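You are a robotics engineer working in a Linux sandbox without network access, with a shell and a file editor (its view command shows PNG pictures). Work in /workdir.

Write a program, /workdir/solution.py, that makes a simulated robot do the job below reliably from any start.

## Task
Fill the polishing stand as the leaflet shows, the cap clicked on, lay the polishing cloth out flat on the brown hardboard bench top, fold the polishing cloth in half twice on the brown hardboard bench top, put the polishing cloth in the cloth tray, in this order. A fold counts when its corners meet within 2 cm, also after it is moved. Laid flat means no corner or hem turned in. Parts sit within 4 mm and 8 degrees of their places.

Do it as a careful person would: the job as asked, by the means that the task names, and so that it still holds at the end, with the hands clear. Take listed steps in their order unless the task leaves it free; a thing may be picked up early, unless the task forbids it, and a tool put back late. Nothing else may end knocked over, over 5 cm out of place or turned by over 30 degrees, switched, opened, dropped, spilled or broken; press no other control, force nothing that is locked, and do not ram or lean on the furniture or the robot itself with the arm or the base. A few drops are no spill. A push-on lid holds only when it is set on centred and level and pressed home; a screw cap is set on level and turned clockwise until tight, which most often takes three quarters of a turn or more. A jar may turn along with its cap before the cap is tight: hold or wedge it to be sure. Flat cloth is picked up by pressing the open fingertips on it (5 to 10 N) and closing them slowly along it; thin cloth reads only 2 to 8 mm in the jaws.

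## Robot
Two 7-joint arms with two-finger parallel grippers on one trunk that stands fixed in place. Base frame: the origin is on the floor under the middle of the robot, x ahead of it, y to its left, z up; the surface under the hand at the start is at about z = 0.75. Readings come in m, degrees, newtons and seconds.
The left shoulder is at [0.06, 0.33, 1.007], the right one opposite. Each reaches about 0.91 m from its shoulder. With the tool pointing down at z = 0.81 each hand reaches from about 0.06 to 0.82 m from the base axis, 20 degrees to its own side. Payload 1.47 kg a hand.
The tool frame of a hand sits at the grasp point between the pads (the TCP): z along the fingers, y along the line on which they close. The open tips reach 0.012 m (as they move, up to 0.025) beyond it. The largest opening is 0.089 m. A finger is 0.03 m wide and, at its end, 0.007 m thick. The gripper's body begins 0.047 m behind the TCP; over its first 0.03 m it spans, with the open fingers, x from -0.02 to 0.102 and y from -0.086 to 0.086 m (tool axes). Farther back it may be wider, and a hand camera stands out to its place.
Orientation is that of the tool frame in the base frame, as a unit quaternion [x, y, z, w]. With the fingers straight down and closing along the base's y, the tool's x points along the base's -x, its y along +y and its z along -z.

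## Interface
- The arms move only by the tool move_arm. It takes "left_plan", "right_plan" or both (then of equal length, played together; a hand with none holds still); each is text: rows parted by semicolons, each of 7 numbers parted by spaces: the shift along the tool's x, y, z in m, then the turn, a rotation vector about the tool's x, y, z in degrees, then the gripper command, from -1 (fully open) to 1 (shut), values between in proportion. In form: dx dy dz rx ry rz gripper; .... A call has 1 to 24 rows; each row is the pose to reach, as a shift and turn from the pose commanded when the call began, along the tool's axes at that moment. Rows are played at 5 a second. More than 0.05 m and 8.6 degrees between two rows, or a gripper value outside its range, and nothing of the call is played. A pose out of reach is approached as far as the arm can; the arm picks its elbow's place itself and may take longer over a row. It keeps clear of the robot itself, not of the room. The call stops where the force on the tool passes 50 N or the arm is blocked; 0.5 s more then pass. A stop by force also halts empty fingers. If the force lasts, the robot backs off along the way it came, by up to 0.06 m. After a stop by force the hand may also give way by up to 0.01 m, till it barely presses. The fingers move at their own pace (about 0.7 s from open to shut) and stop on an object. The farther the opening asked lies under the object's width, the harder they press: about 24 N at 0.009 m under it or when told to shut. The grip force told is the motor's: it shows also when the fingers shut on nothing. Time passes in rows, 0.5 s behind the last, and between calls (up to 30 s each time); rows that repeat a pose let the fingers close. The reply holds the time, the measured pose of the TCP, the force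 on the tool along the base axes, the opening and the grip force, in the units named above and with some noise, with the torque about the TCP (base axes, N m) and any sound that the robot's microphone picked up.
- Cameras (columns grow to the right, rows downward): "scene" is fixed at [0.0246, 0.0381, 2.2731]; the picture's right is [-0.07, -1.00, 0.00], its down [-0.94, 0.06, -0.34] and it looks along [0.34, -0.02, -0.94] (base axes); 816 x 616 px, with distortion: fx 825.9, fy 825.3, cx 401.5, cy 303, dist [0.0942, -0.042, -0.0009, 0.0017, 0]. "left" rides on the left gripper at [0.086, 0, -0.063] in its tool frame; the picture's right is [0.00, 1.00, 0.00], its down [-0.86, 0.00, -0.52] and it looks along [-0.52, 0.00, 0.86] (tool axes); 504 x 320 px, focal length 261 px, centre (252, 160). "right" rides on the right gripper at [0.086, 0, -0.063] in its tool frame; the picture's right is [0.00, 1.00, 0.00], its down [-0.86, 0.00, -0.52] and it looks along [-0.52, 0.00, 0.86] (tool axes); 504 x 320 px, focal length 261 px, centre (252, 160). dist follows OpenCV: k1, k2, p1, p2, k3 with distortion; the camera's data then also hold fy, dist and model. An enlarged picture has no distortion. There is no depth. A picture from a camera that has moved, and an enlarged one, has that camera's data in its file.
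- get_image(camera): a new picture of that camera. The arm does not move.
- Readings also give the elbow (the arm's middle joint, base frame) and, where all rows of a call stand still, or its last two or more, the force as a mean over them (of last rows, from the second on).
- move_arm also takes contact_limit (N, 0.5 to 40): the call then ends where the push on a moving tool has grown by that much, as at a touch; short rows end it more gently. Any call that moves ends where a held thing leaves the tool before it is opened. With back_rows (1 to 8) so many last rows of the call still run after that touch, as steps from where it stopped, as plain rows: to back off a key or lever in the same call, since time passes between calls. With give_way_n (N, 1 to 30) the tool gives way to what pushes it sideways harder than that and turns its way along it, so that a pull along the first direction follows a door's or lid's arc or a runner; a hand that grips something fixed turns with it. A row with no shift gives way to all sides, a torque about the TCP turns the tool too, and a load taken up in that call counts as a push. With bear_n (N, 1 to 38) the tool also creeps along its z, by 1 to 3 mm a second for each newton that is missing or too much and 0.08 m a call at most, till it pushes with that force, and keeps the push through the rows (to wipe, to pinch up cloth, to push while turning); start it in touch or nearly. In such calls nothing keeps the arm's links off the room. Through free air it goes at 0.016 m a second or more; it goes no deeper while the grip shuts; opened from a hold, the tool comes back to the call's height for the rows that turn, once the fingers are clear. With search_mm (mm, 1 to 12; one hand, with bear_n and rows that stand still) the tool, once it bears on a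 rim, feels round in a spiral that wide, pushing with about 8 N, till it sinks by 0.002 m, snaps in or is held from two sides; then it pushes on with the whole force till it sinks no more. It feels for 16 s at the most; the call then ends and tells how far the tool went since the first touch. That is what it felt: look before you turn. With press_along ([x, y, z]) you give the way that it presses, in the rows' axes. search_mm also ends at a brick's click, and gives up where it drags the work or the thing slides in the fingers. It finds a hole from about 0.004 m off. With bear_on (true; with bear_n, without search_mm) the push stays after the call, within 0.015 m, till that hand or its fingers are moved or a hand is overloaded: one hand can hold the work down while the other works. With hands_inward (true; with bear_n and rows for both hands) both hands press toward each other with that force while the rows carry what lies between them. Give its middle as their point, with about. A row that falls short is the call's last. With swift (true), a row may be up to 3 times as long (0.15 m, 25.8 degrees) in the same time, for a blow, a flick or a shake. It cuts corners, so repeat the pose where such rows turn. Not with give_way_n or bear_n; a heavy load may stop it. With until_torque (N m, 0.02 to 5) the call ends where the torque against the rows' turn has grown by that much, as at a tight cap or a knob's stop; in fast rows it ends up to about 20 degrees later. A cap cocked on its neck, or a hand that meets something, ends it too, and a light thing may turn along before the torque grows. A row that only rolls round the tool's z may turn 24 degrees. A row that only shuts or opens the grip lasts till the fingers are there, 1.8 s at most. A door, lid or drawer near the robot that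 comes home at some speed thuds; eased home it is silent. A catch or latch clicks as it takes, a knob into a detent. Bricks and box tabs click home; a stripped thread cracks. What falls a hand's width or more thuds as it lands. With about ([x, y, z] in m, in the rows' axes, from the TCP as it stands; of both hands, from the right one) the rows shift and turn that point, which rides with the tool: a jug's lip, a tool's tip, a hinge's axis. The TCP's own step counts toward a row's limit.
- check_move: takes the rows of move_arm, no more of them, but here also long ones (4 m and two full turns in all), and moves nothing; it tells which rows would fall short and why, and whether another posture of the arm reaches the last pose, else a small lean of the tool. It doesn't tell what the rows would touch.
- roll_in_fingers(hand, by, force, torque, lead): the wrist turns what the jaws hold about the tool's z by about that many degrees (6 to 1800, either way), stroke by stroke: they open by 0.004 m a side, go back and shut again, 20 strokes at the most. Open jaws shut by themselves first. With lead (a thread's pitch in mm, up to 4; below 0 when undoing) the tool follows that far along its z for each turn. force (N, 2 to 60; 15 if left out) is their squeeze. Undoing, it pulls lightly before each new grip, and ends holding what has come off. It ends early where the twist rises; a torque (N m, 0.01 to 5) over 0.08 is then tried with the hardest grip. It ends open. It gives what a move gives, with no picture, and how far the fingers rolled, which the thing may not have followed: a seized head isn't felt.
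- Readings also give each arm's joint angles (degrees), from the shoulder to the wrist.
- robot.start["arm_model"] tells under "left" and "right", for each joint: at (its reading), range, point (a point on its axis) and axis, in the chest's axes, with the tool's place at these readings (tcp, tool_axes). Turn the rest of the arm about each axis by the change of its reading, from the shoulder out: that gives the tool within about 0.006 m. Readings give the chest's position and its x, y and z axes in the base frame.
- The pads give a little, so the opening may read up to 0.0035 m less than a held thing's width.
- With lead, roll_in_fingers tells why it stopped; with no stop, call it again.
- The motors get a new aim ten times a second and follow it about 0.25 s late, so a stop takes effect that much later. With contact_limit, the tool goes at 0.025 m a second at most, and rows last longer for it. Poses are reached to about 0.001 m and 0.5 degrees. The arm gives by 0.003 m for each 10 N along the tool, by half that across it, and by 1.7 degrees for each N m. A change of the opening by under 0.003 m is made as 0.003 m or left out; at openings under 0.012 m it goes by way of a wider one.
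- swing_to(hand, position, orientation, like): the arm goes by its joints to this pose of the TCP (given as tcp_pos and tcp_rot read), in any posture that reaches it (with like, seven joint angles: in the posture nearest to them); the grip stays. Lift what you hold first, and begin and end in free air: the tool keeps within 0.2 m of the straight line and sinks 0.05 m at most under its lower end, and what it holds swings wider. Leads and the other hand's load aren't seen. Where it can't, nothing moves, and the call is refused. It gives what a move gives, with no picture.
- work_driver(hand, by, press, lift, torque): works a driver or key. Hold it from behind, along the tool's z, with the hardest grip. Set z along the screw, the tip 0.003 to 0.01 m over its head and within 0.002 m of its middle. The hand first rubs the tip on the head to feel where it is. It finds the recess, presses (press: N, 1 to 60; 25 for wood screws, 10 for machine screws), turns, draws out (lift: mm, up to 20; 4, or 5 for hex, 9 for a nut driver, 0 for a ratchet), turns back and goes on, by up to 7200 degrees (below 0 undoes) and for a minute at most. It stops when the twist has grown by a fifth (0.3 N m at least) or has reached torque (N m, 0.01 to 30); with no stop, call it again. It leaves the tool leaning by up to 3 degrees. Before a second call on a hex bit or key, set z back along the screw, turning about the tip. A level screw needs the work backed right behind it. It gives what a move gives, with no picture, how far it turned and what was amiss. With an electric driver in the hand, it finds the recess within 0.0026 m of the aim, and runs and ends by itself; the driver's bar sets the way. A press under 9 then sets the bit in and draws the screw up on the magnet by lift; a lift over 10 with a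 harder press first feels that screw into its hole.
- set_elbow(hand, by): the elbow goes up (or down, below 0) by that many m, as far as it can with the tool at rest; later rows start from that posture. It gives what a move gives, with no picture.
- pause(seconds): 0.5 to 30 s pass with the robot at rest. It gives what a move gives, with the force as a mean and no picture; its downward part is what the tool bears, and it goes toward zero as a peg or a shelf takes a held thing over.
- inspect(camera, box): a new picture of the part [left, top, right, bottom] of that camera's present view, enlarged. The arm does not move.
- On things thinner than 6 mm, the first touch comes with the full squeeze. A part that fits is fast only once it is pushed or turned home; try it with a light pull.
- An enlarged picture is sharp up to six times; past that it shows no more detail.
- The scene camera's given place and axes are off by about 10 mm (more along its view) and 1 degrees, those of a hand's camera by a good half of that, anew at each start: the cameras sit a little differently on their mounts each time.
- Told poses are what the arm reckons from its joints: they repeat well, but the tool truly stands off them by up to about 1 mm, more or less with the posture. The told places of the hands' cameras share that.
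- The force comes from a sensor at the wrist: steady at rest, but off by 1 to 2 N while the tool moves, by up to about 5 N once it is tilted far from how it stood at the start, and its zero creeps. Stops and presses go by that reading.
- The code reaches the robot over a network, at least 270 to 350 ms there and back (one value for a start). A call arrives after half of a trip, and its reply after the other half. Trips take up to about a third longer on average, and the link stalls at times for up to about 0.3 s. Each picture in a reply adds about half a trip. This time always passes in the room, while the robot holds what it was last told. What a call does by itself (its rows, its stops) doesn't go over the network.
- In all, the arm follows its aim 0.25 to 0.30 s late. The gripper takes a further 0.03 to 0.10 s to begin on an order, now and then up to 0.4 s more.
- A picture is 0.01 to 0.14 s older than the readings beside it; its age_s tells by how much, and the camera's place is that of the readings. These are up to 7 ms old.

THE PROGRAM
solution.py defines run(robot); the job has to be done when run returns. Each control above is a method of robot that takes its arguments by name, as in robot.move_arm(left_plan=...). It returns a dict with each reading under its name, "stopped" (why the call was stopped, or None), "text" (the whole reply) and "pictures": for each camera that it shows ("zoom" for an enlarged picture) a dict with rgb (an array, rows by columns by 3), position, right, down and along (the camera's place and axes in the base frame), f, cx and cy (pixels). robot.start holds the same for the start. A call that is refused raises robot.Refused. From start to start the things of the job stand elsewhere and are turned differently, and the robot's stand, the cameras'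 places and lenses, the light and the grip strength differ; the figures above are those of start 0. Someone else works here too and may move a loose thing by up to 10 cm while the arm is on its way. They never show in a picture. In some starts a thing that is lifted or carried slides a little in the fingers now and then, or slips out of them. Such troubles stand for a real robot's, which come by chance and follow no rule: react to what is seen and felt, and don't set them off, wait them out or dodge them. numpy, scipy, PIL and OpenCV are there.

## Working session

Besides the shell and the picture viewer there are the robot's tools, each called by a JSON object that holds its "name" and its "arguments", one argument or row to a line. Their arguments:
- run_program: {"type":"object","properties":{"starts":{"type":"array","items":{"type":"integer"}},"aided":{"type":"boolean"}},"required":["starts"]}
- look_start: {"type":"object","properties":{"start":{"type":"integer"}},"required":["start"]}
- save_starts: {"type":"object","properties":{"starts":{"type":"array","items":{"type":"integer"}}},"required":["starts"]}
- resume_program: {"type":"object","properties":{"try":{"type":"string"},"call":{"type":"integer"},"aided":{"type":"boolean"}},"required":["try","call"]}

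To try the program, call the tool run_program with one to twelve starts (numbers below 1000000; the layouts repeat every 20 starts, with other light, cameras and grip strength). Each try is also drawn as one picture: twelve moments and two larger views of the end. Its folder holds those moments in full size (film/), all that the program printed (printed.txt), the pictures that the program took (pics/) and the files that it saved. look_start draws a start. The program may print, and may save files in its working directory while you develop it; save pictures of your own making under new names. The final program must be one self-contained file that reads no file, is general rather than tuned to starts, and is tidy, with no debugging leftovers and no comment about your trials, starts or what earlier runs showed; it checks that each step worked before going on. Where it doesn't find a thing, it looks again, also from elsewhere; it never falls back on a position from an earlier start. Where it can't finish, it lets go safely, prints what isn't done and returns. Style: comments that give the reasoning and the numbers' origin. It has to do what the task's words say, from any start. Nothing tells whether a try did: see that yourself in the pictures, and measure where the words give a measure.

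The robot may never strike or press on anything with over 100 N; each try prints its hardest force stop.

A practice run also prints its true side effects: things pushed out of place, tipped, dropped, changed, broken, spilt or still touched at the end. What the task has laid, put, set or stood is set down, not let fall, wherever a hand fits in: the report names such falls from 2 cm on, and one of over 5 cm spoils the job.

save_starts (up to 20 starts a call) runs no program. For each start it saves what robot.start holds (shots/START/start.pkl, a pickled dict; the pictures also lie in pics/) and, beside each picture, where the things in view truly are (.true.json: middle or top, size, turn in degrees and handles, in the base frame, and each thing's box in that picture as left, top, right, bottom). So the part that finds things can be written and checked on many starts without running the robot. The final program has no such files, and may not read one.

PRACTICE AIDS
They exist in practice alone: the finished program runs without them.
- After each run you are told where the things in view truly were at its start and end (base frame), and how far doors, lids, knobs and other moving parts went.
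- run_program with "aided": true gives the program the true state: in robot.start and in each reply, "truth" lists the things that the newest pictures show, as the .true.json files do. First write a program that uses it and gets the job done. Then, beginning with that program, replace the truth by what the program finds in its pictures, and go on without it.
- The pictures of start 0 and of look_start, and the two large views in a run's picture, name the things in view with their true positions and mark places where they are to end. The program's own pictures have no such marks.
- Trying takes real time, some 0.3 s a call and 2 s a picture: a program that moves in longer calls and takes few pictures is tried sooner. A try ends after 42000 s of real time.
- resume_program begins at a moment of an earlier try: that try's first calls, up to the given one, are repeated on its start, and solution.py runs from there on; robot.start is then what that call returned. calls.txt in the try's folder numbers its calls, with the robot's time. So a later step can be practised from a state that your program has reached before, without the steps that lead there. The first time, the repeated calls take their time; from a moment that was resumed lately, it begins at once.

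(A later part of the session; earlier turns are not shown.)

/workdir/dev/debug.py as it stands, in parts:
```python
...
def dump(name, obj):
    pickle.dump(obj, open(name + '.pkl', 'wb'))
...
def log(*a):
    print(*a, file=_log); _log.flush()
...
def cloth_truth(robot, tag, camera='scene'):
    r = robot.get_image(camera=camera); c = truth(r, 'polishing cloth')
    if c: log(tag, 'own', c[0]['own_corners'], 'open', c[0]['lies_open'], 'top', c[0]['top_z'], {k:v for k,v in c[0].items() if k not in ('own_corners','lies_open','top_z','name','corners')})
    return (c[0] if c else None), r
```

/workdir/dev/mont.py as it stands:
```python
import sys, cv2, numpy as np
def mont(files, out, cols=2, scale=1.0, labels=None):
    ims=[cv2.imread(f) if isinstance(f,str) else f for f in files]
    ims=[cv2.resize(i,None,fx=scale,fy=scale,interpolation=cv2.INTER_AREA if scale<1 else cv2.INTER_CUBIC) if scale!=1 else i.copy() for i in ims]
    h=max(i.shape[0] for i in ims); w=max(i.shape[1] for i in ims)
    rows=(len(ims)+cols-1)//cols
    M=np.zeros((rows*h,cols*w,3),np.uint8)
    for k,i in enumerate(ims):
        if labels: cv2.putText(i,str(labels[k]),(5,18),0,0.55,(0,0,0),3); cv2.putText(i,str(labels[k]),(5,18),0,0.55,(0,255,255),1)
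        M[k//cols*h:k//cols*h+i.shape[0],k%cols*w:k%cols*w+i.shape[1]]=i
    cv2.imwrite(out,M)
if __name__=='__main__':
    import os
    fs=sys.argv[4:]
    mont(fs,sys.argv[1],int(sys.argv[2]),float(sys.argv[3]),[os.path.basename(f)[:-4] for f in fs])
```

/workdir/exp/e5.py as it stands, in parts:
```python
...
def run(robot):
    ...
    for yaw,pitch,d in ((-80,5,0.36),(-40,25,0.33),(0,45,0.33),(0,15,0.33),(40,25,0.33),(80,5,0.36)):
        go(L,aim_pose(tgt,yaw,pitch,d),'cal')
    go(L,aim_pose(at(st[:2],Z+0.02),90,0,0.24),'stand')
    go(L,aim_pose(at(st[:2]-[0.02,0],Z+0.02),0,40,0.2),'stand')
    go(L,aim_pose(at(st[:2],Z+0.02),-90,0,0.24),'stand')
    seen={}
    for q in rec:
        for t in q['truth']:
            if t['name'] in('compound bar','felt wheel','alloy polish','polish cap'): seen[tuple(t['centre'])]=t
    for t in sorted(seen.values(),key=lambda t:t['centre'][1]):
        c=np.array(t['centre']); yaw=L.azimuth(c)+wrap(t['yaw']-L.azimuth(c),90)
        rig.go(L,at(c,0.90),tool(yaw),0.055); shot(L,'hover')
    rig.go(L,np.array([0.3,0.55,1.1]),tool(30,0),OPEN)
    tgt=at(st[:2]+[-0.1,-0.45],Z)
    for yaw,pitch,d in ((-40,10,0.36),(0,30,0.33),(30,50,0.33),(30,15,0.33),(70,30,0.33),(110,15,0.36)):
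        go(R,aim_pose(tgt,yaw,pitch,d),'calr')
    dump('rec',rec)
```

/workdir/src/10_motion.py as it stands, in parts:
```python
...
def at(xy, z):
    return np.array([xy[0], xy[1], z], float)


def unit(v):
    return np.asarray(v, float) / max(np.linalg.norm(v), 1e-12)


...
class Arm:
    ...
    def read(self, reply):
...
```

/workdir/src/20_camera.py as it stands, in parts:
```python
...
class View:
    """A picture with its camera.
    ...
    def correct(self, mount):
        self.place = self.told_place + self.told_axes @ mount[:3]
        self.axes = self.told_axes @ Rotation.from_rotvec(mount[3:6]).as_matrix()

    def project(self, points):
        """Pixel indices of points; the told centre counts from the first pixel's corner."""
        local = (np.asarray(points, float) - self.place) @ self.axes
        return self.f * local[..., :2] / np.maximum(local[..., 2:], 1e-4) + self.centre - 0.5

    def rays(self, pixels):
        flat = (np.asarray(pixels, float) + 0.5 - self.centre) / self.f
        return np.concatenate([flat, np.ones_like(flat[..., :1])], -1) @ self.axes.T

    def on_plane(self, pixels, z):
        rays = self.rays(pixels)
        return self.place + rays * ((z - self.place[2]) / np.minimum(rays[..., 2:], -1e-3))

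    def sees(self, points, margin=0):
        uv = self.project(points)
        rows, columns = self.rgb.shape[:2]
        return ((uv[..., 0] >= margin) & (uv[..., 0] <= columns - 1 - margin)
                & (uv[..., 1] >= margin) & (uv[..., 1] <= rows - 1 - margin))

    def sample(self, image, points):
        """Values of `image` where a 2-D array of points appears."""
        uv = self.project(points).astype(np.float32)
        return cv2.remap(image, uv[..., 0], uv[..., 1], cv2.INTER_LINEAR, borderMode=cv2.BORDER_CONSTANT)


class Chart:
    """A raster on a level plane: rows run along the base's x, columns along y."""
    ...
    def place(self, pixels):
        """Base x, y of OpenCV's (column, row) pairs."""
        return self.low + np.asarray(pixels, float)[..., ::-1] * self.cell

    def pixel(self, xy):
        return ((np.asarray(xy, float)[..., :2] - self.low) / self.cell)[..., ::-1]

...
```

View /workdir/v/a.png

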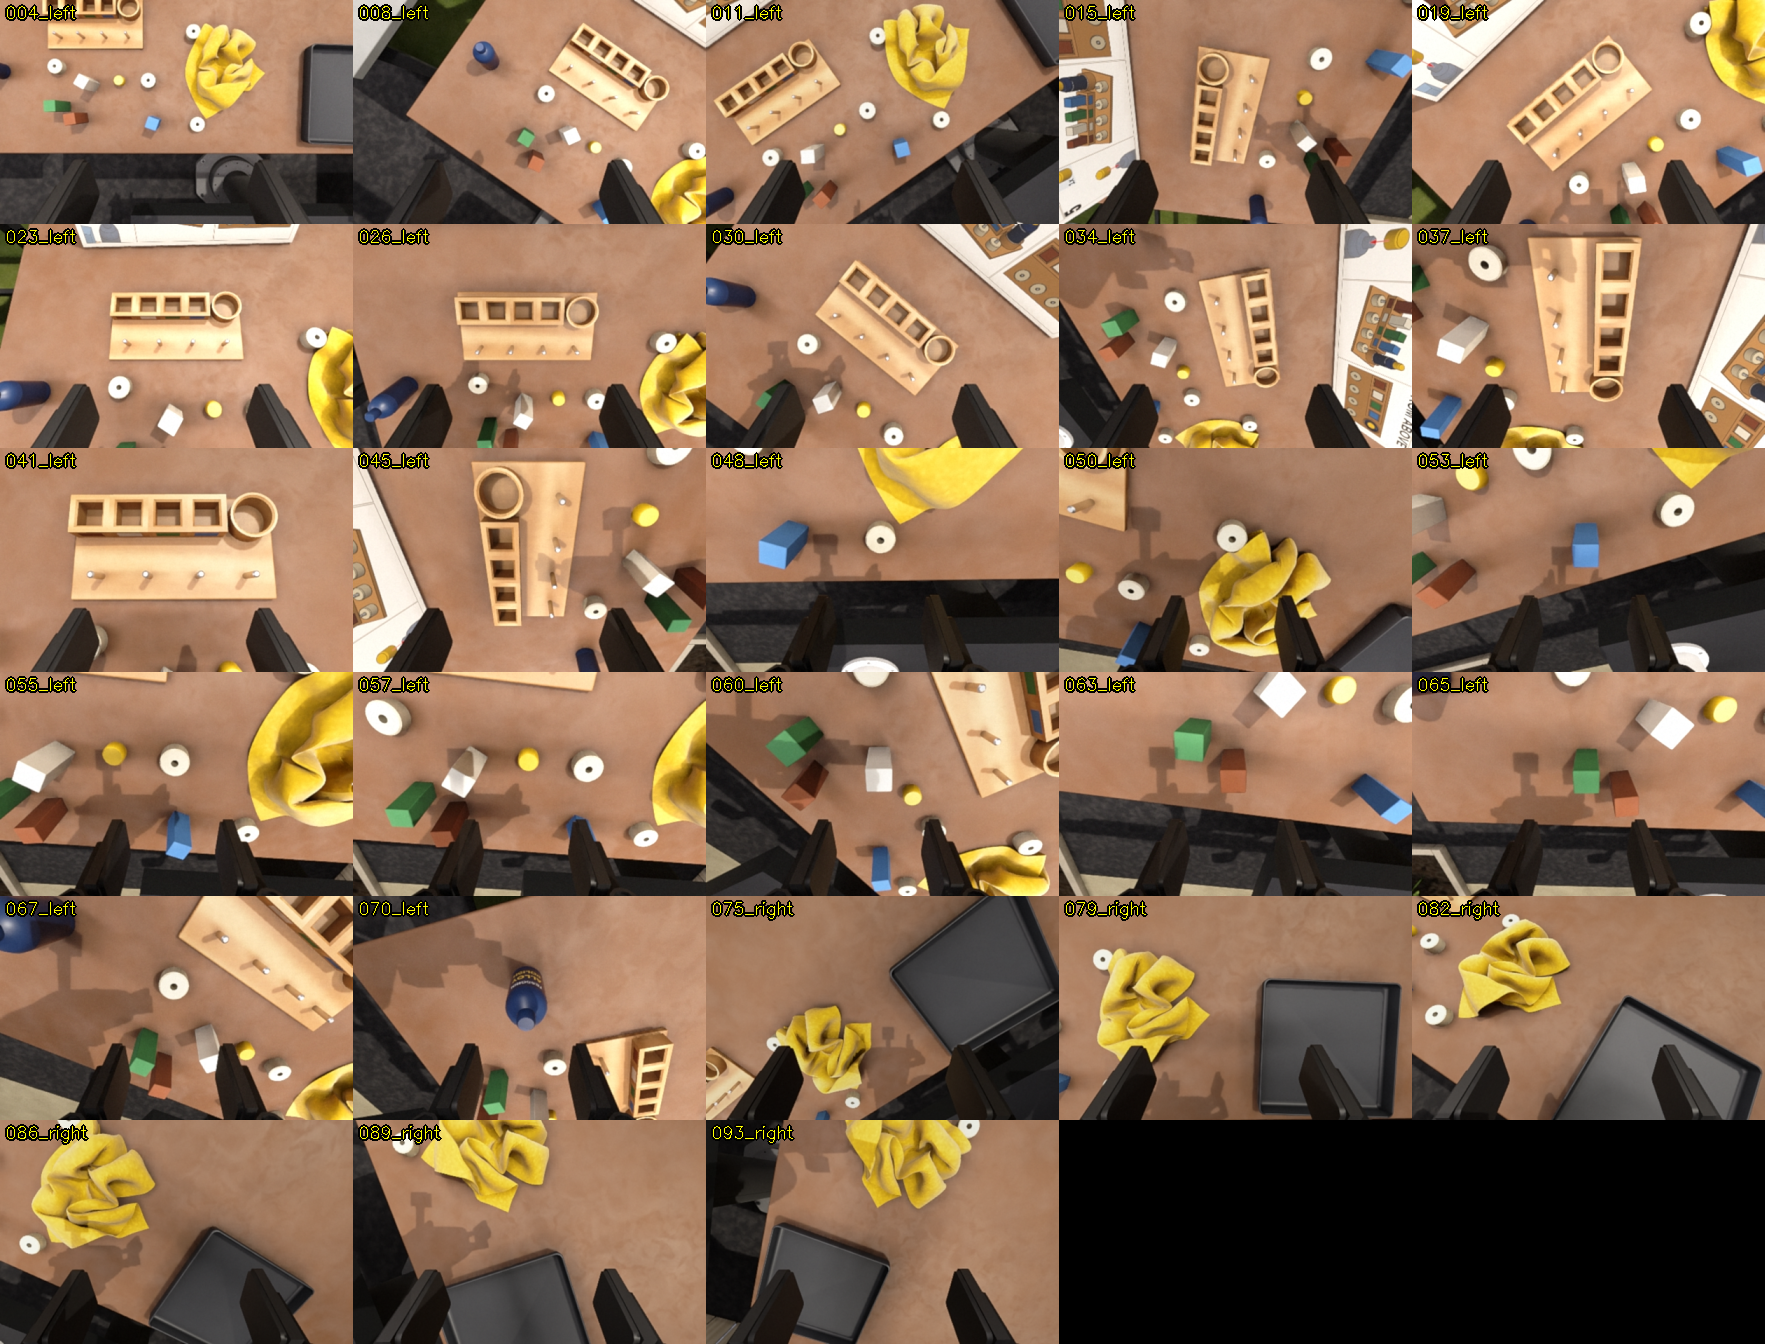

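```bash
cd /workdir; cat >> src/20_camera.py <<'E'


def bench_colour(view):
    """The bench's colour in this picture: the commonest reddish brown."""
    rgb = view.rgb[::4, ::4].reshape(-1, 3).astype(np.float32) + 1
    red, blue = np.log(rgb[:, 0] / rgb[:, 1]), np.log(rgb[:, 2] / rgb[:, 1])
    brown = (red > 0.15) & (red < 0.6) & (blue > -0.5) & (blue < 0.0) & (rgb[:, 1] > 45)
    if brown.sum() < 50:
        return np.array([175.0, 125.0, 100.0], np.float32)
    for _ in range(3):
        brown &= np.hypot(red - np.median(red[brown]), blue - np.median(blue[brown])) < 0.12
    return np.median(rgb[brown], axis=0)


def tones(view, blur=0.7):
    """Log ratios of red and of blue to green, and log green, each less the bench's.

    Measured against the bench they do not change with exposure or colour cast.
    """
    rgb = cv2.GaussianBlur(view.rgb.astype(np.float32), (0, 0), blur)
    r, g, b = cv2.split(np.log((rgb + 6) / (bench_colour(view) + 6)))
    return np.dstack([r - g, b - g, g])


def is_bench(tone):
    """Bench, lit or in shadow."""
    return (np.hypot(tone[..., 0] - 0.03, tone[..., 1] + 0.02) < 0.14) & (tone[..., 2] > -0.9) & (tone[..., 2] < 0.3)


def bench_grain(view, chart, z):
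    """The bench's mottling laid out on the chart, and where it is to be trusted."""
    tone = tones(view)
    plain = cv2.erode(is_bench(tone).astype(np.uint8), np.ones((5, 5), np.uint8)).astype(np.float32)
    points = chart.points(z)
    weight = (view.sample(plain, points) > 0.99).astype(np.float32)
    grey = view.sample(np.ascontiguousarray(tone[..., 2] + 0.3 * (tone[..., 0] + tone[..., 1])), points)

    def smooth(sigma):
        return (cv2.GaussianBlur(grey * weight, (0, 0), sigma)
                / np.maximum(cv2.GaussianBlur(weight, (0, 0), sigma), 1e-3))

    # Shadows move with the arm. Their edges are far stronger than the grain.
    grain = smooth(1.0) - smooth(4.0)
    strong = np.abs(grain) > 5 * np.median(np.abs(grain[weight > 0])) + 0.01 if weight.any() else weight > 0
    weight *= 1 - cv2.dilate(strong.astype(np.uint8), np.ones((7, 7), np.uint8))
    return grain * weight, weight


def grain_matches(views, z, reach):
    """Pixels of pairs of views that show the same spot of the bench."""
    middle = np.mean([v.on_plane(v.centre, z)[:2] for v in views], axis=0)
    chart = Chart(middle - 0.3, middle + 0.3, 0.0015)
    grains = [bench_grain(v, chart, z) for v in views]
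    half, matches = 18, []
    grid = range(half + reach, min(chart.shape) - half - reach, 26)
    for a in range(len(views)):
        for b in range(a + 1, len(views)):
            spots = []
            for i in grid:
                for j in grid:
                    patch = np.s_[i - half:i + half + 1, j - half:j + half + 1]
                    if min(grains[a][1][patch].mean(), grains[b][1][patch].mean()) < 0.8:
                        continue
                    around = grains[b][0][i - half - reach:i + half + reach + 1, j - half - reach:j + half + reach + 1]
                    score = cv2.matchTemplate(around, grains[a][0][patch], cv2.TM_CCOEFF_NORMED)
                    _, best, _, (x, y) = cv2.minMaxLoc(score)
                    if best > 0.5 and 0 < x < 2 * reach and 0 < y < 2 * reach:
                        spots.append([[j, i], [j + x - reach + peak_shift(*score[y, x - 1:x + 2]),
                                               i + y - reach + peak_shift(*score[y - 1:y + 2, x])]])
            if spots:
                xy = chart.place(spots)
                points = np.dstack([xy, np.full(xy.shape[:2], z)])
                matches.append((a, b, views[a].project(points[:, 0]), views[b].project(points[:, 1])))
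    return matches


def peak_shift(before, best, after):
    """Where a parabola through three samples peaks, from the middle one."""
    return 0.5 * (before - after) / min(before - 2 * best + after, -1e-9)


def fit_mount(views, z):
    """The camera's error of mounting and the bench's height, from views turned every way.

    With the right figures, all views put a spot of the bench at one place.
    Returns them with the number of matches that agree within a millimetre.
    """
    x, agreed = np.zeros(7), 0
    # What the robot's description allows for: shift, turn, and the bench's height.
    expected = np.r_[[0.005] * 3, [0.01] * 3, 0.01]

    def misfit(x, matches):
        for v in views:
            v.correct(x)
        return np.concatenate([(views[a].on_plane(p, z + x[6]) - views[b].on_plane(q, z + x[6]))[:, :2]
                               for a, b, p, q in matches])

    for reach, scale in ((14, 0.002), (4, 0.0006)):
        matches = grain_matches(views, z + x[6], reach)
        if not matches:
            break
        x = optimize.least_squares(lambda x: np.r_[misfit(x, matches).ravel() / scale, x / expected],
                                   x, loss="cauchy", x_scale=expected).x
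        agreed = int((np.linalg.norm(misfit(x, matches), axis=1) < 0.001).sum())
    return x[:6], z + x[6], agreed
E
cat > dev/load.py <<'E'
import glob,pickle,time,sys,os
sys.path.insert(0,'/workdir/dev')
from mont import mont
for f in sorted(glob.glob('/workdir/src/*.py')): exec(compile(open(f).read(),f,'exec'))
np.set_printoptions(precision=4,suppress=True,linewidth=200)
def things(rec):
    T={}
    for q in rec:
        for t in q['truth']: T[(t['name'],tuple(t.get('centre',t.get('top'))))]=t
    return list(T.values())
E
cat > dev/t_cal.py <<'E'
from load import *
cal={}
for d in sorted(glob.glob('/workdir/runs/007*')):
    rec=pickle.load(open(d+'/rec.pkl','rb'))
    for arm,tags in (('left',('cal','survey0','survey1','survey2')),('right',('calr',))):
        V=[View(q['pic']) for q in rec if q['tag'] in tags]
        t=time.time(); m,z,n=fit_mount(V,0.75); cal[d,arm]=m
        s=''
        if arm=='left':
            # wheel holes in hover views against the truth
            E=[]
            for q in rec:
                if q['tag']!='hover': continue
                v=View(q['pic'],m)
                for w in things(rec):
                    if w['name']=='felt wheel' and np.linalg.norm(q['p'][:2]-w['centre'][:2])<0.06:
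                        c=np.array(w['centre'][:2]); ch=Chart(c-0.011,c+0.011,0.00025); P=ch.points(0.77)
                        if not v.sees(P).all(): continue
                        g=v.sample(v.rgb[...,1].astype(np.float32),P); k=g<(np.median(g)*0.75)
                        k&=np.linalg.norm(P[...,:2]-c,axis=-1)<0.009
                        E.append((P[k][:,:2].mean(0)-c)*1000)
            E=np.array(E); s='err mean %s sd %s'%(E.mean(0).round(2),E.std(0).round(2))
        print(d[-8:],arm,(m[:3]*1000).round(1),np.degrees(m[3:]).round(2),'z %.4f'%z,n,'%.1fs'%(time.time()-t),s)
pickle.dump(cal,open('/workdir/v/cal7.pkl','wb'))
rec=pickle.load(open(d+'/rec.pkl','rb'))
A=[];B=[]
for q in rec:
    v=View(q['pic']); A.append(q['R'].T@(v.place-q['p'])); B.append(q['R'].T@v.axes)
print(np.mean(A,0)*1000,np.std(A,0)*1000); print(np.mean(B,0))
E
cd dev; python3 t_cal.py
```

```text
7_start0 left [ 0.7  5.  -4. ] [-0.59 -0.06 -0.16] z 0.7508 655 2.1s err mean [-0.5  -0.79] sd [0.32 0.6 ]
7_start0 right [-3.6  0.6  1.4] [-0.09 -0.46  0.49] z 0.7506 296 1.2s 
7_start1 left [ 3.8 -4.1  1.6] [-0.17  0.43  0.25] z 0.7494 658 2.0s err mean [-1.18 -0.21] sd [0.43 0.38]
7_start1 right [ 1.4 -5.4  0.2] [-0.01 -0.01 -0.92] z 0.7505 288 0.9s 
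_start10 left [-0.7  0.6  2.4] [-0.07 -0.35 -0.33] z 0.7514 369 1.7s err mean [-0.61  0.14] sd [0.54 0.25]
_start10 right [-1.4  3.   1.7] [0.23 0.44 0.2 ] z 0.7499 298 1.0s 
_start15 left [-5.4 -2.   4.3] [ 0.25 -0.59 -0.45] z 0.7500 438 1.6s err mean [-0.26  1.46] sd [0.16 0.51]
_start15 right [-7.3 -0.3  4.5] [ 0.15 -0.75  0.32] z 0.7506 124 0.6s 
_start17 left [-4.4 -1.8  2.5] [-0.51  0.18 -0.52] z 0.7499 287 1.2s err mean [ 0.01 -0.07] sd [0.34 0.05]
_start17 right [-0.  -7.2 10.7] [ 0.3  -0.2   0.08] z 0.7502 208 0.7s 
7_start2 left [ 0.3 -0.1  9.7] [ 0.31 -0.76 -0.51] z 0.7497 476 1.3s err mean [-0.77  0.33] sd [0.4  0.35]
7_start2 right [3.1 5.4 2.2] [-0.23 -0.39  0.09] z 0.7501 335 0.7s 
7_start3 left [-4.1  1.8  5.2] [0.17 0.1  0.54] z 0.7501 223 1.1s err mean [-0.97  0.52] sd [0.26 0.62]
7_start3 right [ 2.8  1.  -8. ] [ 0.67  0.02 -0.08] z 0.7501 236 0.7s 
7_start5 left [-1.6 -2.1  6.4] [0.66 0.5  0.05] z 0.7499 446 1.3s err mean [0.3  0.67] sd [0.33 0.26]
7_start5 right [-3.  -0.3  4.7] [0.03 0.05 1.11] z 0.7501 125 0.8s 
7_start6 left [ 3.4 -2.8 -0.5] [ 0.49  0.64 -0.87] z 0.7504 446 2.0s err mean [0.33 0.54] sd [0.23 0.32]
7_start6 right [-0.2 -7.8  5.1] [-0.59 -0.19 -0.05] z 0.7499 229 0.9s 
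7_start8 left [ 2.9 -2.5  3.2] [ 0.09 -0.11 -0.13] z 0.7499 541 1.9s err mean [-0.06  0.51] sd [0.22 0.18]
7_start8 right [3.6 1.4 2.3] [-0.72  0.49  0.07] z 0.7498 412 0.9s 
[ 86.5936  -0.1936 -63.3976] [0.4911 0.6282 0.3234]
[[ 0.     -0.8559 -0.5171]
 [ 1.     -0.0007  0.0012]
 [-0.0014 -0.5171  0.8559]]
```

```bash
cd /workdir/dev; cat > t_geo.py <<'E'
from load import *
cal=pickle.load(open('/workdir/v/cal7.pkl','rb'))
d='/workdir/runs/007_start17'; rec=pickle.load(open(d+'/rec.pkl','rb'))
st=np.array([t for t in things(rec) if t['name']=='polishing stand'][0]['centre'][:2])
V=[View(q['pic'],cal[d,'left']) for q in rec if q['tag']=='stand']
ch=Chart(st-[0.07,0.125],st+[0.07,0.125],0.0003)
# best-focus height of small windows
def ncc(z,x,y,r):
    c=Chart(st+[x-r,y-r],st+[x+r,y+r],0.0005); I=[v.sample(v.rgb[...,2].astype(np.float32),c.points(z)) for v in V]
    I=[(i-i.mean())/i.std() for i in I]; return np.mean([(I[a]*I[b]).mean() for a,b in((0,1),(1,2),(0,2))])
ims=[]
for v,z in ((V[1],0.758),(V[1],0.786),(V[0],0.786),(V[2],0.786)):
    im=v.sample(v.rgb,ch.points(z))[...,::-1].copy()
    for x in np.arange(-0.06,0.061,0.02):
        for y in np.arange(-0.12,0.121,0.02): cv2.drawMarker(im,tuple(ch.pixel(st+[x,y]).round().astype(int)),(255,0,0) if abs(x)+abs(y)>1e-6 else (0,0,255),cv2.MARKER_CROSS,5)
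    ims.append(im)
mont(ims,'/workdir/v/a.png',2,1)
E
python3 t_geo.py
```

```text
(no output)
```

View /workdir/v/a.png

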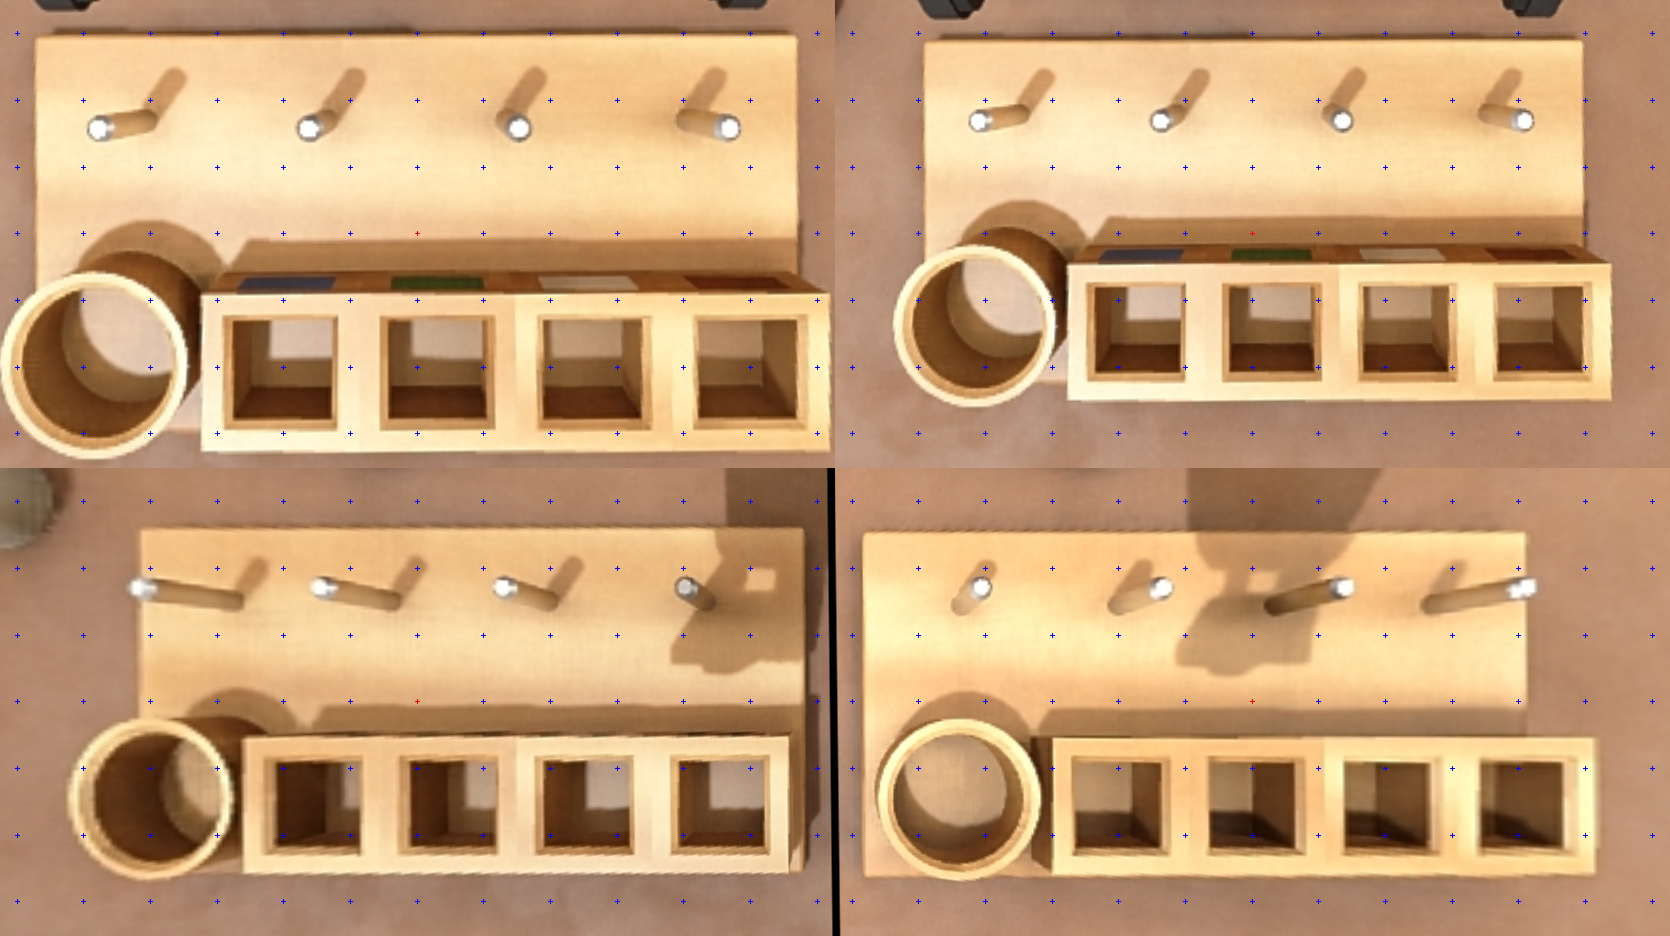

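```bash
cd /workdir; cat >> src/20_camera.py <<'E'


def polyline(corners, spacing, closed=True):
    """Points along straight edges, clear of the corners, and their directions."""
    corners = np.asarray(corners, float)
    points, tangents = [], []
    for a, b in zip(corners, np.roll(corners, -1, axis=0) if closed else corners[1:]):
        count = max(1, round(np.linalg.norm(b - a) / spacing))
        points.append(a + np.outer((np.arange(count) + 0.5) / count, b - a))
        tangents.append(np.tile(unit(b - a), (count, 1)))
    return np.concatenate(points), np.concatenate(tangents)


def circle(xy, radius, z, count=24):
    angle = np.arange(count) * 2 * np.pi / count
    return np.c_[xy[0] + radius * np.cos(angle), xy[1] + radius * np.sin(angle), np.full(count, z)]


def rectangle(xy, half_x, half_y, z):
    return np.array([[xy[0] + a * half_x, xy[1] + b * half_y, z] for a, b in ((-1, -1), (1, -1), (1, 1), (-1, 1))])


def join(edges):
    return tuple(np.concatenate(column) for column in zip(*edges))


def find_edges(view, points, tangents, reach):
    """The strongest step of colour within `reach` m across each point of a model's edge.

    Returns where it lies, the direction across it, and its strength.
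    """
    pixels = view.project(points)
    along = view.project(points + 1e-4 * tangents) - pixels
    across = along[:, ::-1] * [1, -1] / np.maximum(np.linalg.norm(along, axis=1, keepdims=True), 1e-9)
    span = max(2.0, reach * view.f / np.median((points - view.place) @ view.axes[:, 2]))
    steps = np.arange(-math.ceil(2 * span) - 3, math.ceil(2 * span) + 4) / 2
    uv = (pixels[:, None] + steps[None, :, None] * across[:, None]).astype(np.float32)
    image = cv2.GaussianBlur(view.rgb.astype(np.float32), (0, 0), 0.7)
    profile = cv2.remap(image, uv[..., 0], uv[..., 1], cv2.INTER_LINEAR, borderMode=cv2.BORDER_REPLICATE)
    slope, steps = np.linalg.norm(profile[:, 4:] - profile[:, :-4], axis=2), steps[2:-2]
    peak = (slope[:, 1:-1] >= slope[:, :-2]) & (slope[:, 1:-1] > slope[:, 2:])
    merit = peak * np.sqrt(slope[:, 1:-1]) * np.exp(-0.5 * (steps[1:-1] / span) ** 2)
    row, k = np.arange(len(points)), merit.argmax(axis=1) + 1
    before, best, after = slope[row, k - 1], slope[row, k], slope[row, k + 1]
    offset = steps[k] + 0.25 * (before - after) / np.minimum(before - 2 * best + after, -1e-6)
    strength = np.where(peak[row, k - 1] & view.sees(points, 2), best, 0.0)
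    return pixels + np.where(strength > 0, offset, 0.0)[:, None] * across, across, strength
E
cat > dev/t_geo2.py <<'E'
from load import *
cal=pickle.load(open('/workdir/v/cal7.pkl','rb'))
names='plate_z hx hy  bx0 bx1 by0 by1 bz  px py0 pp ph  rx ry rR rr rz'.split()
g0=np.array([0.758,0.0595,0.1145, 0.0105,0.052,-0.056,0.112,0.780, 0.031,-0.035,0.042,0.015, 0.030,-0.083,0.0245,0.022,0.782])
def model(g):
    d=dict(zip(names,g)); E=[]
    E.append(polyline([[0.0,-d['hy'],d['plate_z']],[-d['hx'],-d['hy'],d['plate_z']],[-d['hx'],d['hy'],d['plate_z']],[0.0,d['hy'],d['plate_z']]],0.0047,False))
    E.append(polyline(rectangle([(d['bx0']+d['bx1'])/2,(d['by0']+d['by1'])/2],(d['bx1']-d['bx0'])/2,(d['by1']-d['by0'])/2,d['bz']),0.0052))
    for k in range(4): E.append(polyline(rectangle([d['px'],d['py0']+k*d['pp']],d['ph'],d['ph'],d['bz']),0.005))
    E.append(polyline(circle([d['rx'],d['ry']],d['rR'],d['rz']),0.01)); E.append(polyline(circle([d['rx'],d['ry']],d['rr'],d['rz']),0.01))
    return join(E)
data=[];G=[]
for d in sorted(glob.glob('/workdir/runs/007*')):
    rec=pickle.load(open(d+'/rec.pkl','rb'))
    st=np.array([t for t in things(rec) if t['name']=='polishing stand'][0]['centre'][:2])
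    V=[View(q['pic'],cal[d,'left']) for q in rec if q['tag']=='stand']
    x=np.r_[g0,0,0]
    for reach in (0.003,0.0015,0.001):
        obs=[]
        for v in V:
            P,T=model(x[:-2]); obs.append(find_edges(v,P+at(st+x[-2:],0),T,reach))
        def res(x):
            P,T=model(x[:-2]); return np.concatenate([((v.project(P+at(st+x[-2:],0))-o[0])*o[1]).sum(1)*np.minimum(o[2]/40,1) for v,o in zip(V,obs)])
        x=optimize.least_squares(res,x,loss='cauchy',f_scale=0.5,x_scale=0.001).x
    # pegs by triangulation
    pegs=[]
    for k in range(4):
        p=np.array([-0.034,-0.08+k*0.0533,0.788])+at(st+x[-2:],0); A=np.zeros((3,3));b=np.zeros(3)
        for v in V:
            u=v.project(p); i,j=np.indices(v.rgb.shape[:2]); f=v.rgb.astype(float); m=(np.hypot(j-u[0],i-u[1])<5)*np.maximum(f[...,2]-f[...,0]*0.85,0)
            if m.sum()==0: continue
            r=unit(v.rays(np.array([(m*j).sum(),(m*i).sum()])/m.sum())); M=np.eye(3)-np.outer(r,r); A+=M;b+=M@v.place
        pegs.append(np.linalg.lstsq(A,b)[0]-at(st+x[-2:],0))
    G.append(np.r_[x,np.ravel(pegs)]); print(d[-3:],x[-2:]*1000)
G=np.array(G)*1000
for n,m,s in zip(names+['dx','dy']+['peg']*12,np.median(G,0),G.std(0)): print(n,'%.2f +- %.2f'%(m,s),end='; ')
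E
cat > dev/t_col.py <<'E'
from load import *
cal=pickle.load(open('/workdir/v/cal7.pkl','rb'))
S={}
for d in sorted(glob.glob('/workdir/runs/007*')):
    rec=pickle.load(open(d+'/rec.pkl','rb')); T=things(rec)
    V=[View(q['pic'],cal[d,q['arm']]) for q in rec]; TO=[tones(v) for v in V]
    for t in T:
        if t['name'] in('compound bar','felt wheel','alloy polish','polish cap'):
            c=np.array(t['centre']); top=t['foot_top_z'][1]; r=0.010 if t['name']=='felt wheel' else 0.006
            P=np.r_[circle(c,r,top,8),circle(c,0.006,0.75+(top-0.75)*0.4,4)] if t['name']!='felt wheel' else np.r_[circle(c,r,top,8),circle(c,0.015,0.758,4)]
        elif t['name']=='polishing cloth': P=circle(t['centre'],0.035,0.775,40)
        elif t['name']=='polishing stand': P=polyline(rectangle(t['centre'],0.05,0.1,0.758),0.015)[0]
        elif t['name']=='cloth tray': P=circle(t['centre'],0.08,0.755,20)
        else: continue
        X=[]
        for v,to in zip(V,TO):
            if v.sees(P,3).all() and v.project(P)[:,1].max()<195: X.append(v.sample(to,P[None])[0])
        if not X: continue
        X=np.concatenate(X); n=t['name']
        if n=='compound bar':
            m=np.median(X,0); n=['brown','white','green','blue'][int(np.argmin([np.linalg.norm(m[:2]-q) for q in ([0.3,-0.15],[-0.3,0.15],[-0.9,-0.2],[-0.9,0.55])]))]
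        S.setdefault(n,[]).append(X)
    for v,to in list(zip(V,TO))[3:12]: S.setdefault('bench',[]).append(to[5:200:17,5::23].reshape(-1,3)[is_bench(to[5:200:17,5::23].reshape(-1,3))])
col={'brown':(30,60,160),'white':(255,255,255),'green':(0,200,0),'blue':(255,160,0),'felt wheel':(180,255,255),'alloy polish':(255,0,120),'polish cap':(0,255,255),'polishing cloth':(0,170,200),'polishing stand':(0,100,255),'cloth tray':(120,120,120),'bench':(200,120,200)}
im=np.zeros((800,1600,3),np.uint8)
for n,X in S.items():
    X=np.concatenate(X); print(n,len(X),'p5',np.percentile(X,5,0).round(2),'p50',np.median(X,0).round(2),'p95',np.percentile(X,95,0).round(2))
    for x in X[np.random.permutation(len(X))[:1500]]:
        cv2.circle(im,(int(480+x[0]*300),int(280-x[1]*250)),1,col[n],-1); cv2.circle(im,(int(1280+x[0]*300),int(200-x[2]*200)),1,col[n],-1)
for k in np.arange(-2,2.1,0.5):
    cv2.putText(im,'%.1f'%k,(0,int(280-k*250)),0,0.4,(255,255,255)); cv2.putText(im,'%.1f'%k,(800,int(200-k*200)),0,0.4,(255,255,255))
    if -1.6<k<1.1: cv2.putText(im,'%.1f'%k,(int(480+k*300),795),0,0.4,(255,255,255)); cv2.putText(im,'%.1f'%k,(int(1280+k*300),795),0,0.4,(255,255,255))
cv2.imwrite('/workdir/v/a.png',im)
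E
cd dev; python3 t_geo2.py; echo; python3 t_col.py
```

```text
brown 660 p5 [ 0.17 -0.27 -0.97] p50 [ 0.2  -0.12 -0.11] p95 [ 0.43 -0.09 -0.03]
white 588 p5 [-0.32  0.08  0.12] p50 [-0.26  0.21  0.55] p95 [-0.16  0.25  0.69]
green 696 p5 [-0.8  -0.41 -0.5 ] p50 [-0.74 -0.18  0.29] p95 [-0.69 -0.15  0.38]
blue 612 p5 [-0.7   0.37 -0.37] p50 [-0.64  0.48  0.31] p95 [-0.57  0.58  0.41]
felt wheel 3072 p5 [-0.33  0.04  0.02] p50 [-0.27  0.19  0.58] p95 [-0.15  0.26  0.68]
alloy polish 420 p5 [-0.59  0.28 -1.12] p50 [-0.39  0.53 -0.37] p95 [-0.14  0.72  0.1 ]
polish cap 828 p5 [-0.3  -1.25  0.3 ] p50 [-0.25 -0.35  0.58] p95 [-0.08 -0.06  0.66]
polishing cloth 2520 p5 [-0.19 -1.55 -0.47] p50 [-0.08 -0.8   0.26] p95 [ 0.08 -0.21  0.51]
polishing stand 1920 p5 [-0.22 -0.57 -1.17] p50 [-0.07 -0.1   0.33] p95 [0.38 0.03 0.47]
bench 14751 p5 [-0.05 -0.11 -0.32] p50 [-0.    0.   -0.01] p95 [0.05 0.05 0.12]
cloth tray 100 p5 [-0.29  0.24 -0.53] p50 [-0.27  0.26 -0.14] p95 [-0.26  0.28  0.02]Traceback (most recent call last):
  File "/workdir/dev/t_geo2.py", line 24, in <module>
    x=optimize.least_squares(res,x,loss='cauchy',f_scale=0.5,x_scale=0.001).x
      ~~~~~~~~~~~~~~~~~~~~~~^^^^^^^^^^^^^^^^^^^^^^^^^^^^^^^^^^^^^^^^^^^^^^^
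    return func(*args, **kwargs)
    result = trf(vector_fun.fun, vector_fun.jac, x0, f0, J0, lb, ub, ftol, xtol,
                 gtol, max_nfev, x_scale, loss_function, tr_solver,
                 tr_options.copy(), verbose, callback=callback_wrapped)
    return trf_no_bounds(
        fun, jac, x0, f0, J0, ftol, xtol, gtol, max_nfev, x_scale,
        loss_function, tr_solver, tr_options, verbose, callback=callback)
    f_new = fun(x_new)
    self._update_fun()
    ~~~~~~~~~~~~~~~~^^
    self.f = self.fun_wrapped(xp_copy(self.x))
             ~~~~~~~~~~~~~~~~^^^^^^^^^^^^^^^^^
    return np.atleast_1d(self.fun(x))
                         ~~~~~~~~^^^
    return self.f(x, *self.args, **self.kwargs)
           ~~~~~~^^^^^^^^^^^^^^^^^^^^^^^^^^^^^^
  File "/workdir/dev/t_geo2.py", line 23, in res
    P,T=model(x[:-2]); return np.concatenate([((v.project(P+at(st+x[-2:],0))-o[0])*o[1]).sum(1)*np.minimum(o[2]/40,1) for v,o in zip(V,obs)])
                                                ~~~~~~~~~~~~~~~~~~~~~~~~~~~~^~~~~
ValueError: operands could not be broadcast together with shapes (1079,2) (299,2) 
```

View /workdir/v/a.png

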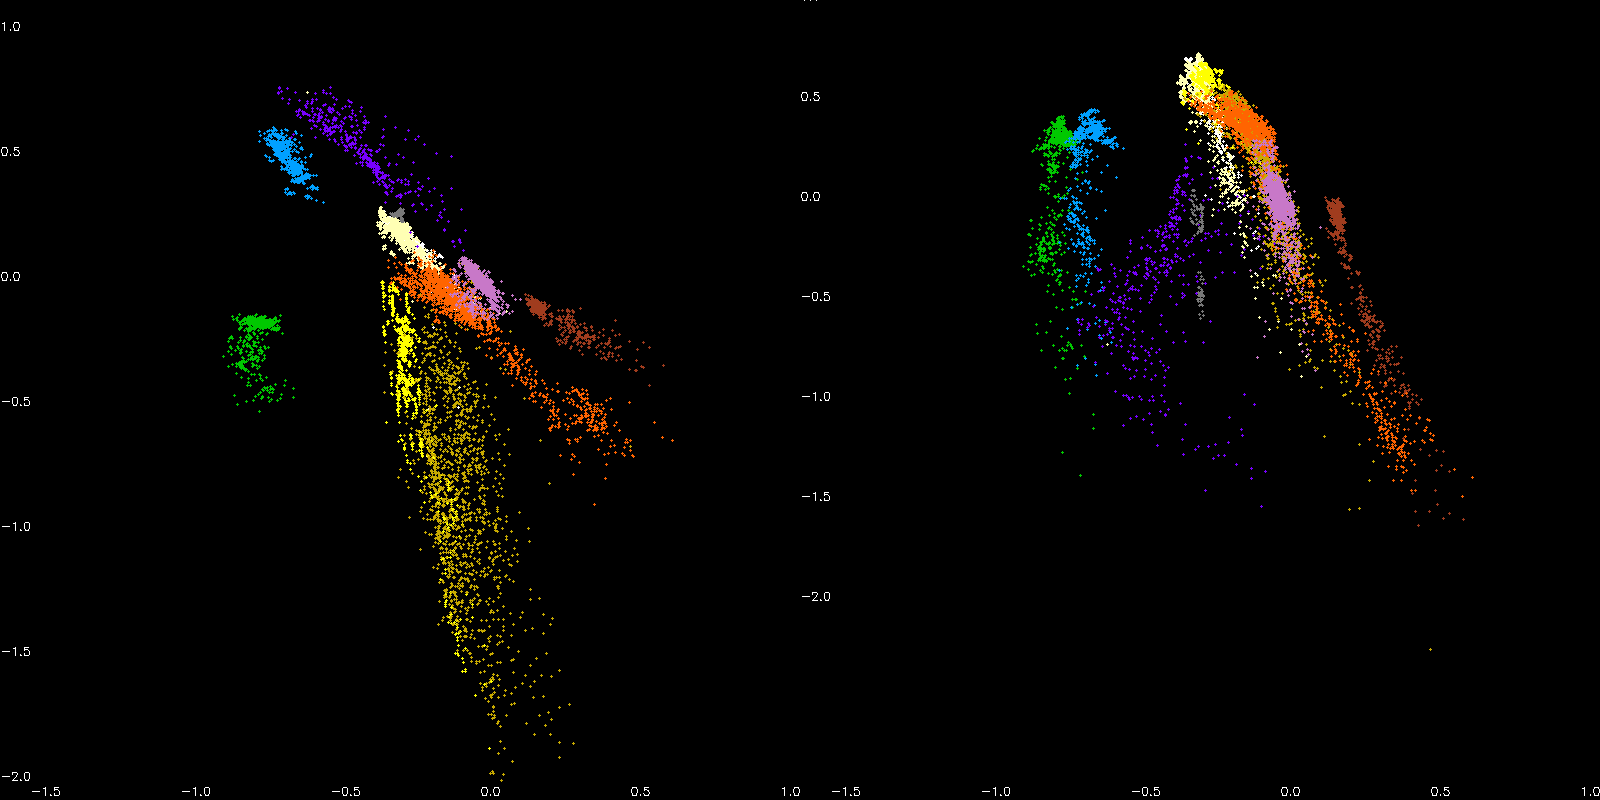

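```bash
cd /workdir/dev; python3 - <<'E'
s=open('t_geo2.py').read()
s=s.replace("def model(g):","""def polyline(c,sp,closed=True):
    c=np.asarray(c,float); n=1 if len(c)>4 else 14 if sp!=0.005 else 5; P=[];T=[]
    for a,b in zip(c,np.roll(c,-1,0) if closed else c[1:]):
        P.append(a+np.outer((np.arange(n)+.5)/n,b-a)); T.append(np.tile(unit(b-a),(n,1)))
    return np.concatenate(P),np.concatenate(T)
def model(g):""")
open('t_geo2.py','w').write(s)
E
python3 t_geo2.py
```

```text
rt0 [-37800.8903     -0.5347]
rt1 [182.7161  -3.4116]
t10 [55525.3959     1.6112]
t15 [-3222.0758     2.141 ]
t17 [-5996.8569    -0.0317]
rt2 [19840.3981  -407.391 ]
rt3 [-31236.3944    466.444 ]
rt5 [-6123.431      0.9723]
rt6 [-20621.0968      0.6514]
rt8 [15270.8317   480.7491]
plate_z 756.52 +- 1.19; hx -4550.14 +- 25697.39; hy 114.44 +- 45.20; bx0 4620.28 +- 25697.31; bx1 4662.80 +- 25697.33; by0 -57.71 +- 242.02; by1 111.13 +- 241.70; bz 780.00 +- 0.94; px 4641.23 +- 25697.40; py0 -35.53 +- 242.02; pp 41.98 +- 0.15; ph 14.02 +- 0.61; rx 4639.27 +- 25697.23; ry -83.69 +- 241.63; rR 24.66 +- 0.97; rr 22.33 +- 0.51; rz 782.73 +- 1.63; dx -4609.47 +- 25697.32; dy 0.81 +- 241.95; peg 3999.47 +- 25704.59; peg -346.88 +- 307.86; peg 0.00 +- 236.51; peg 3999.47 +- 25704.59; peg -346.88 +- 314.30; peg 0.00 +- 236.56; peg 3999.47 +- 25704.59; peg -346.88 +- 321.39; peg 0.00 +- 236.43; peg 3999.47 +- 25704.58; peg -346.88 +- 329.11; peg 0.00 +- 236.76; 
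```

```bash
cd /workdir/dev; sed -i 's|x=optimize.least_squares(res,x,|x=optimize.least_squares(lambda x:np.r_[res(x),(x-np.r_[g0,0,0])/0.004,(x[1]-x[2]+0.055)*2e4],x,|' t_geo2.py; python3 t_geo2.py
```

```text
rt0 [0.0429 0.0503]
rt1 [-1.2527  0.0349]
t10 [0.4089 0.7359]
t15 [0.2367 1.9874]
t17 [ 0.5108 -0.282 ]
rt2 [-0.7632  0.15  ]
rt3 [-0.5219  0.4928]
rt5 [0.5873 0.2647]
rt6 [0.9569 0.6073]
rt8 [0.0717 0.622 ]
plate_z 757.46 +- 0.55; hx 59.52 +- 0.27; hy 114.52 +- 0.27; bx0 10.69 +- 0.23; bx1 53.02 +- 0.44; by0 -57.37 +- 0.34; by1 111.34 +- 0.69; bz 779.98 +- 0.91; px 31.54 +- 0.61; py0 -35.81 +- 0.98; pp 41.96 +- 0.16; ph 13.71 +- 0.64; rx 29.27 +- 0.96; ry -83.12 +- 1.03; rR 24.59 +- 0.96; rr 22.27 +- 0.58; rz 782.73 +- 1.57; dx 0.15 +- 0.65; dy 0.38 +- 0.59; peg -34.13 +- 0.19; peg -80.98 +- 0.20; peg 787.38 +- 0.55; peg -34.16 +- 0.22; peg -27.14 +- 0.20; peg 787.18 +- 0.50; peg -34.30 +- 0.23; peg 27.05 +- 0.12; peg 787.56 +- 0.40; peg -34.31 +- 0.22; peg 80.92 +- 0.22; peg 787.31 +- 0.55; 
```

```bash
cd /workdir/dev; cat > t_grip.py <<'E'
from load import *
pics=pickle.load(open('/workdir/runs/003_start3/pics.pkl','rb'))
ims=[]
for p,R,w,pic in pics[:4]:
    v=View(pic); y,z=np.meshgrid(np.arange(-0.09,0.09,0.0004),np.arange(-0.06,0.04,0.0004))
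    P=p+y[...,None]*R[:,1]+z[...,None]*R[:,2]-0.01*R[:,0]
    im=v.sample(v.rgb,P)[...,::-1].copy()
    for a in np.arange(-0.08,0.081,0.01):
        for b in np.arange(-0.05,0.031,0.01): cv2.circle(im,(int((a+0.09)/0.0004),int((b+0.06)/0.0004)),1,(0,0,255) if abs(a)<1e-6 or abs(b)<1e-6 else (0,255,0),-1)
    ims.append(im)
mont(ims,'/workdir/v/a.png',2,1.5)
E
python3 t_grip.py
```

```text
(no output)
```

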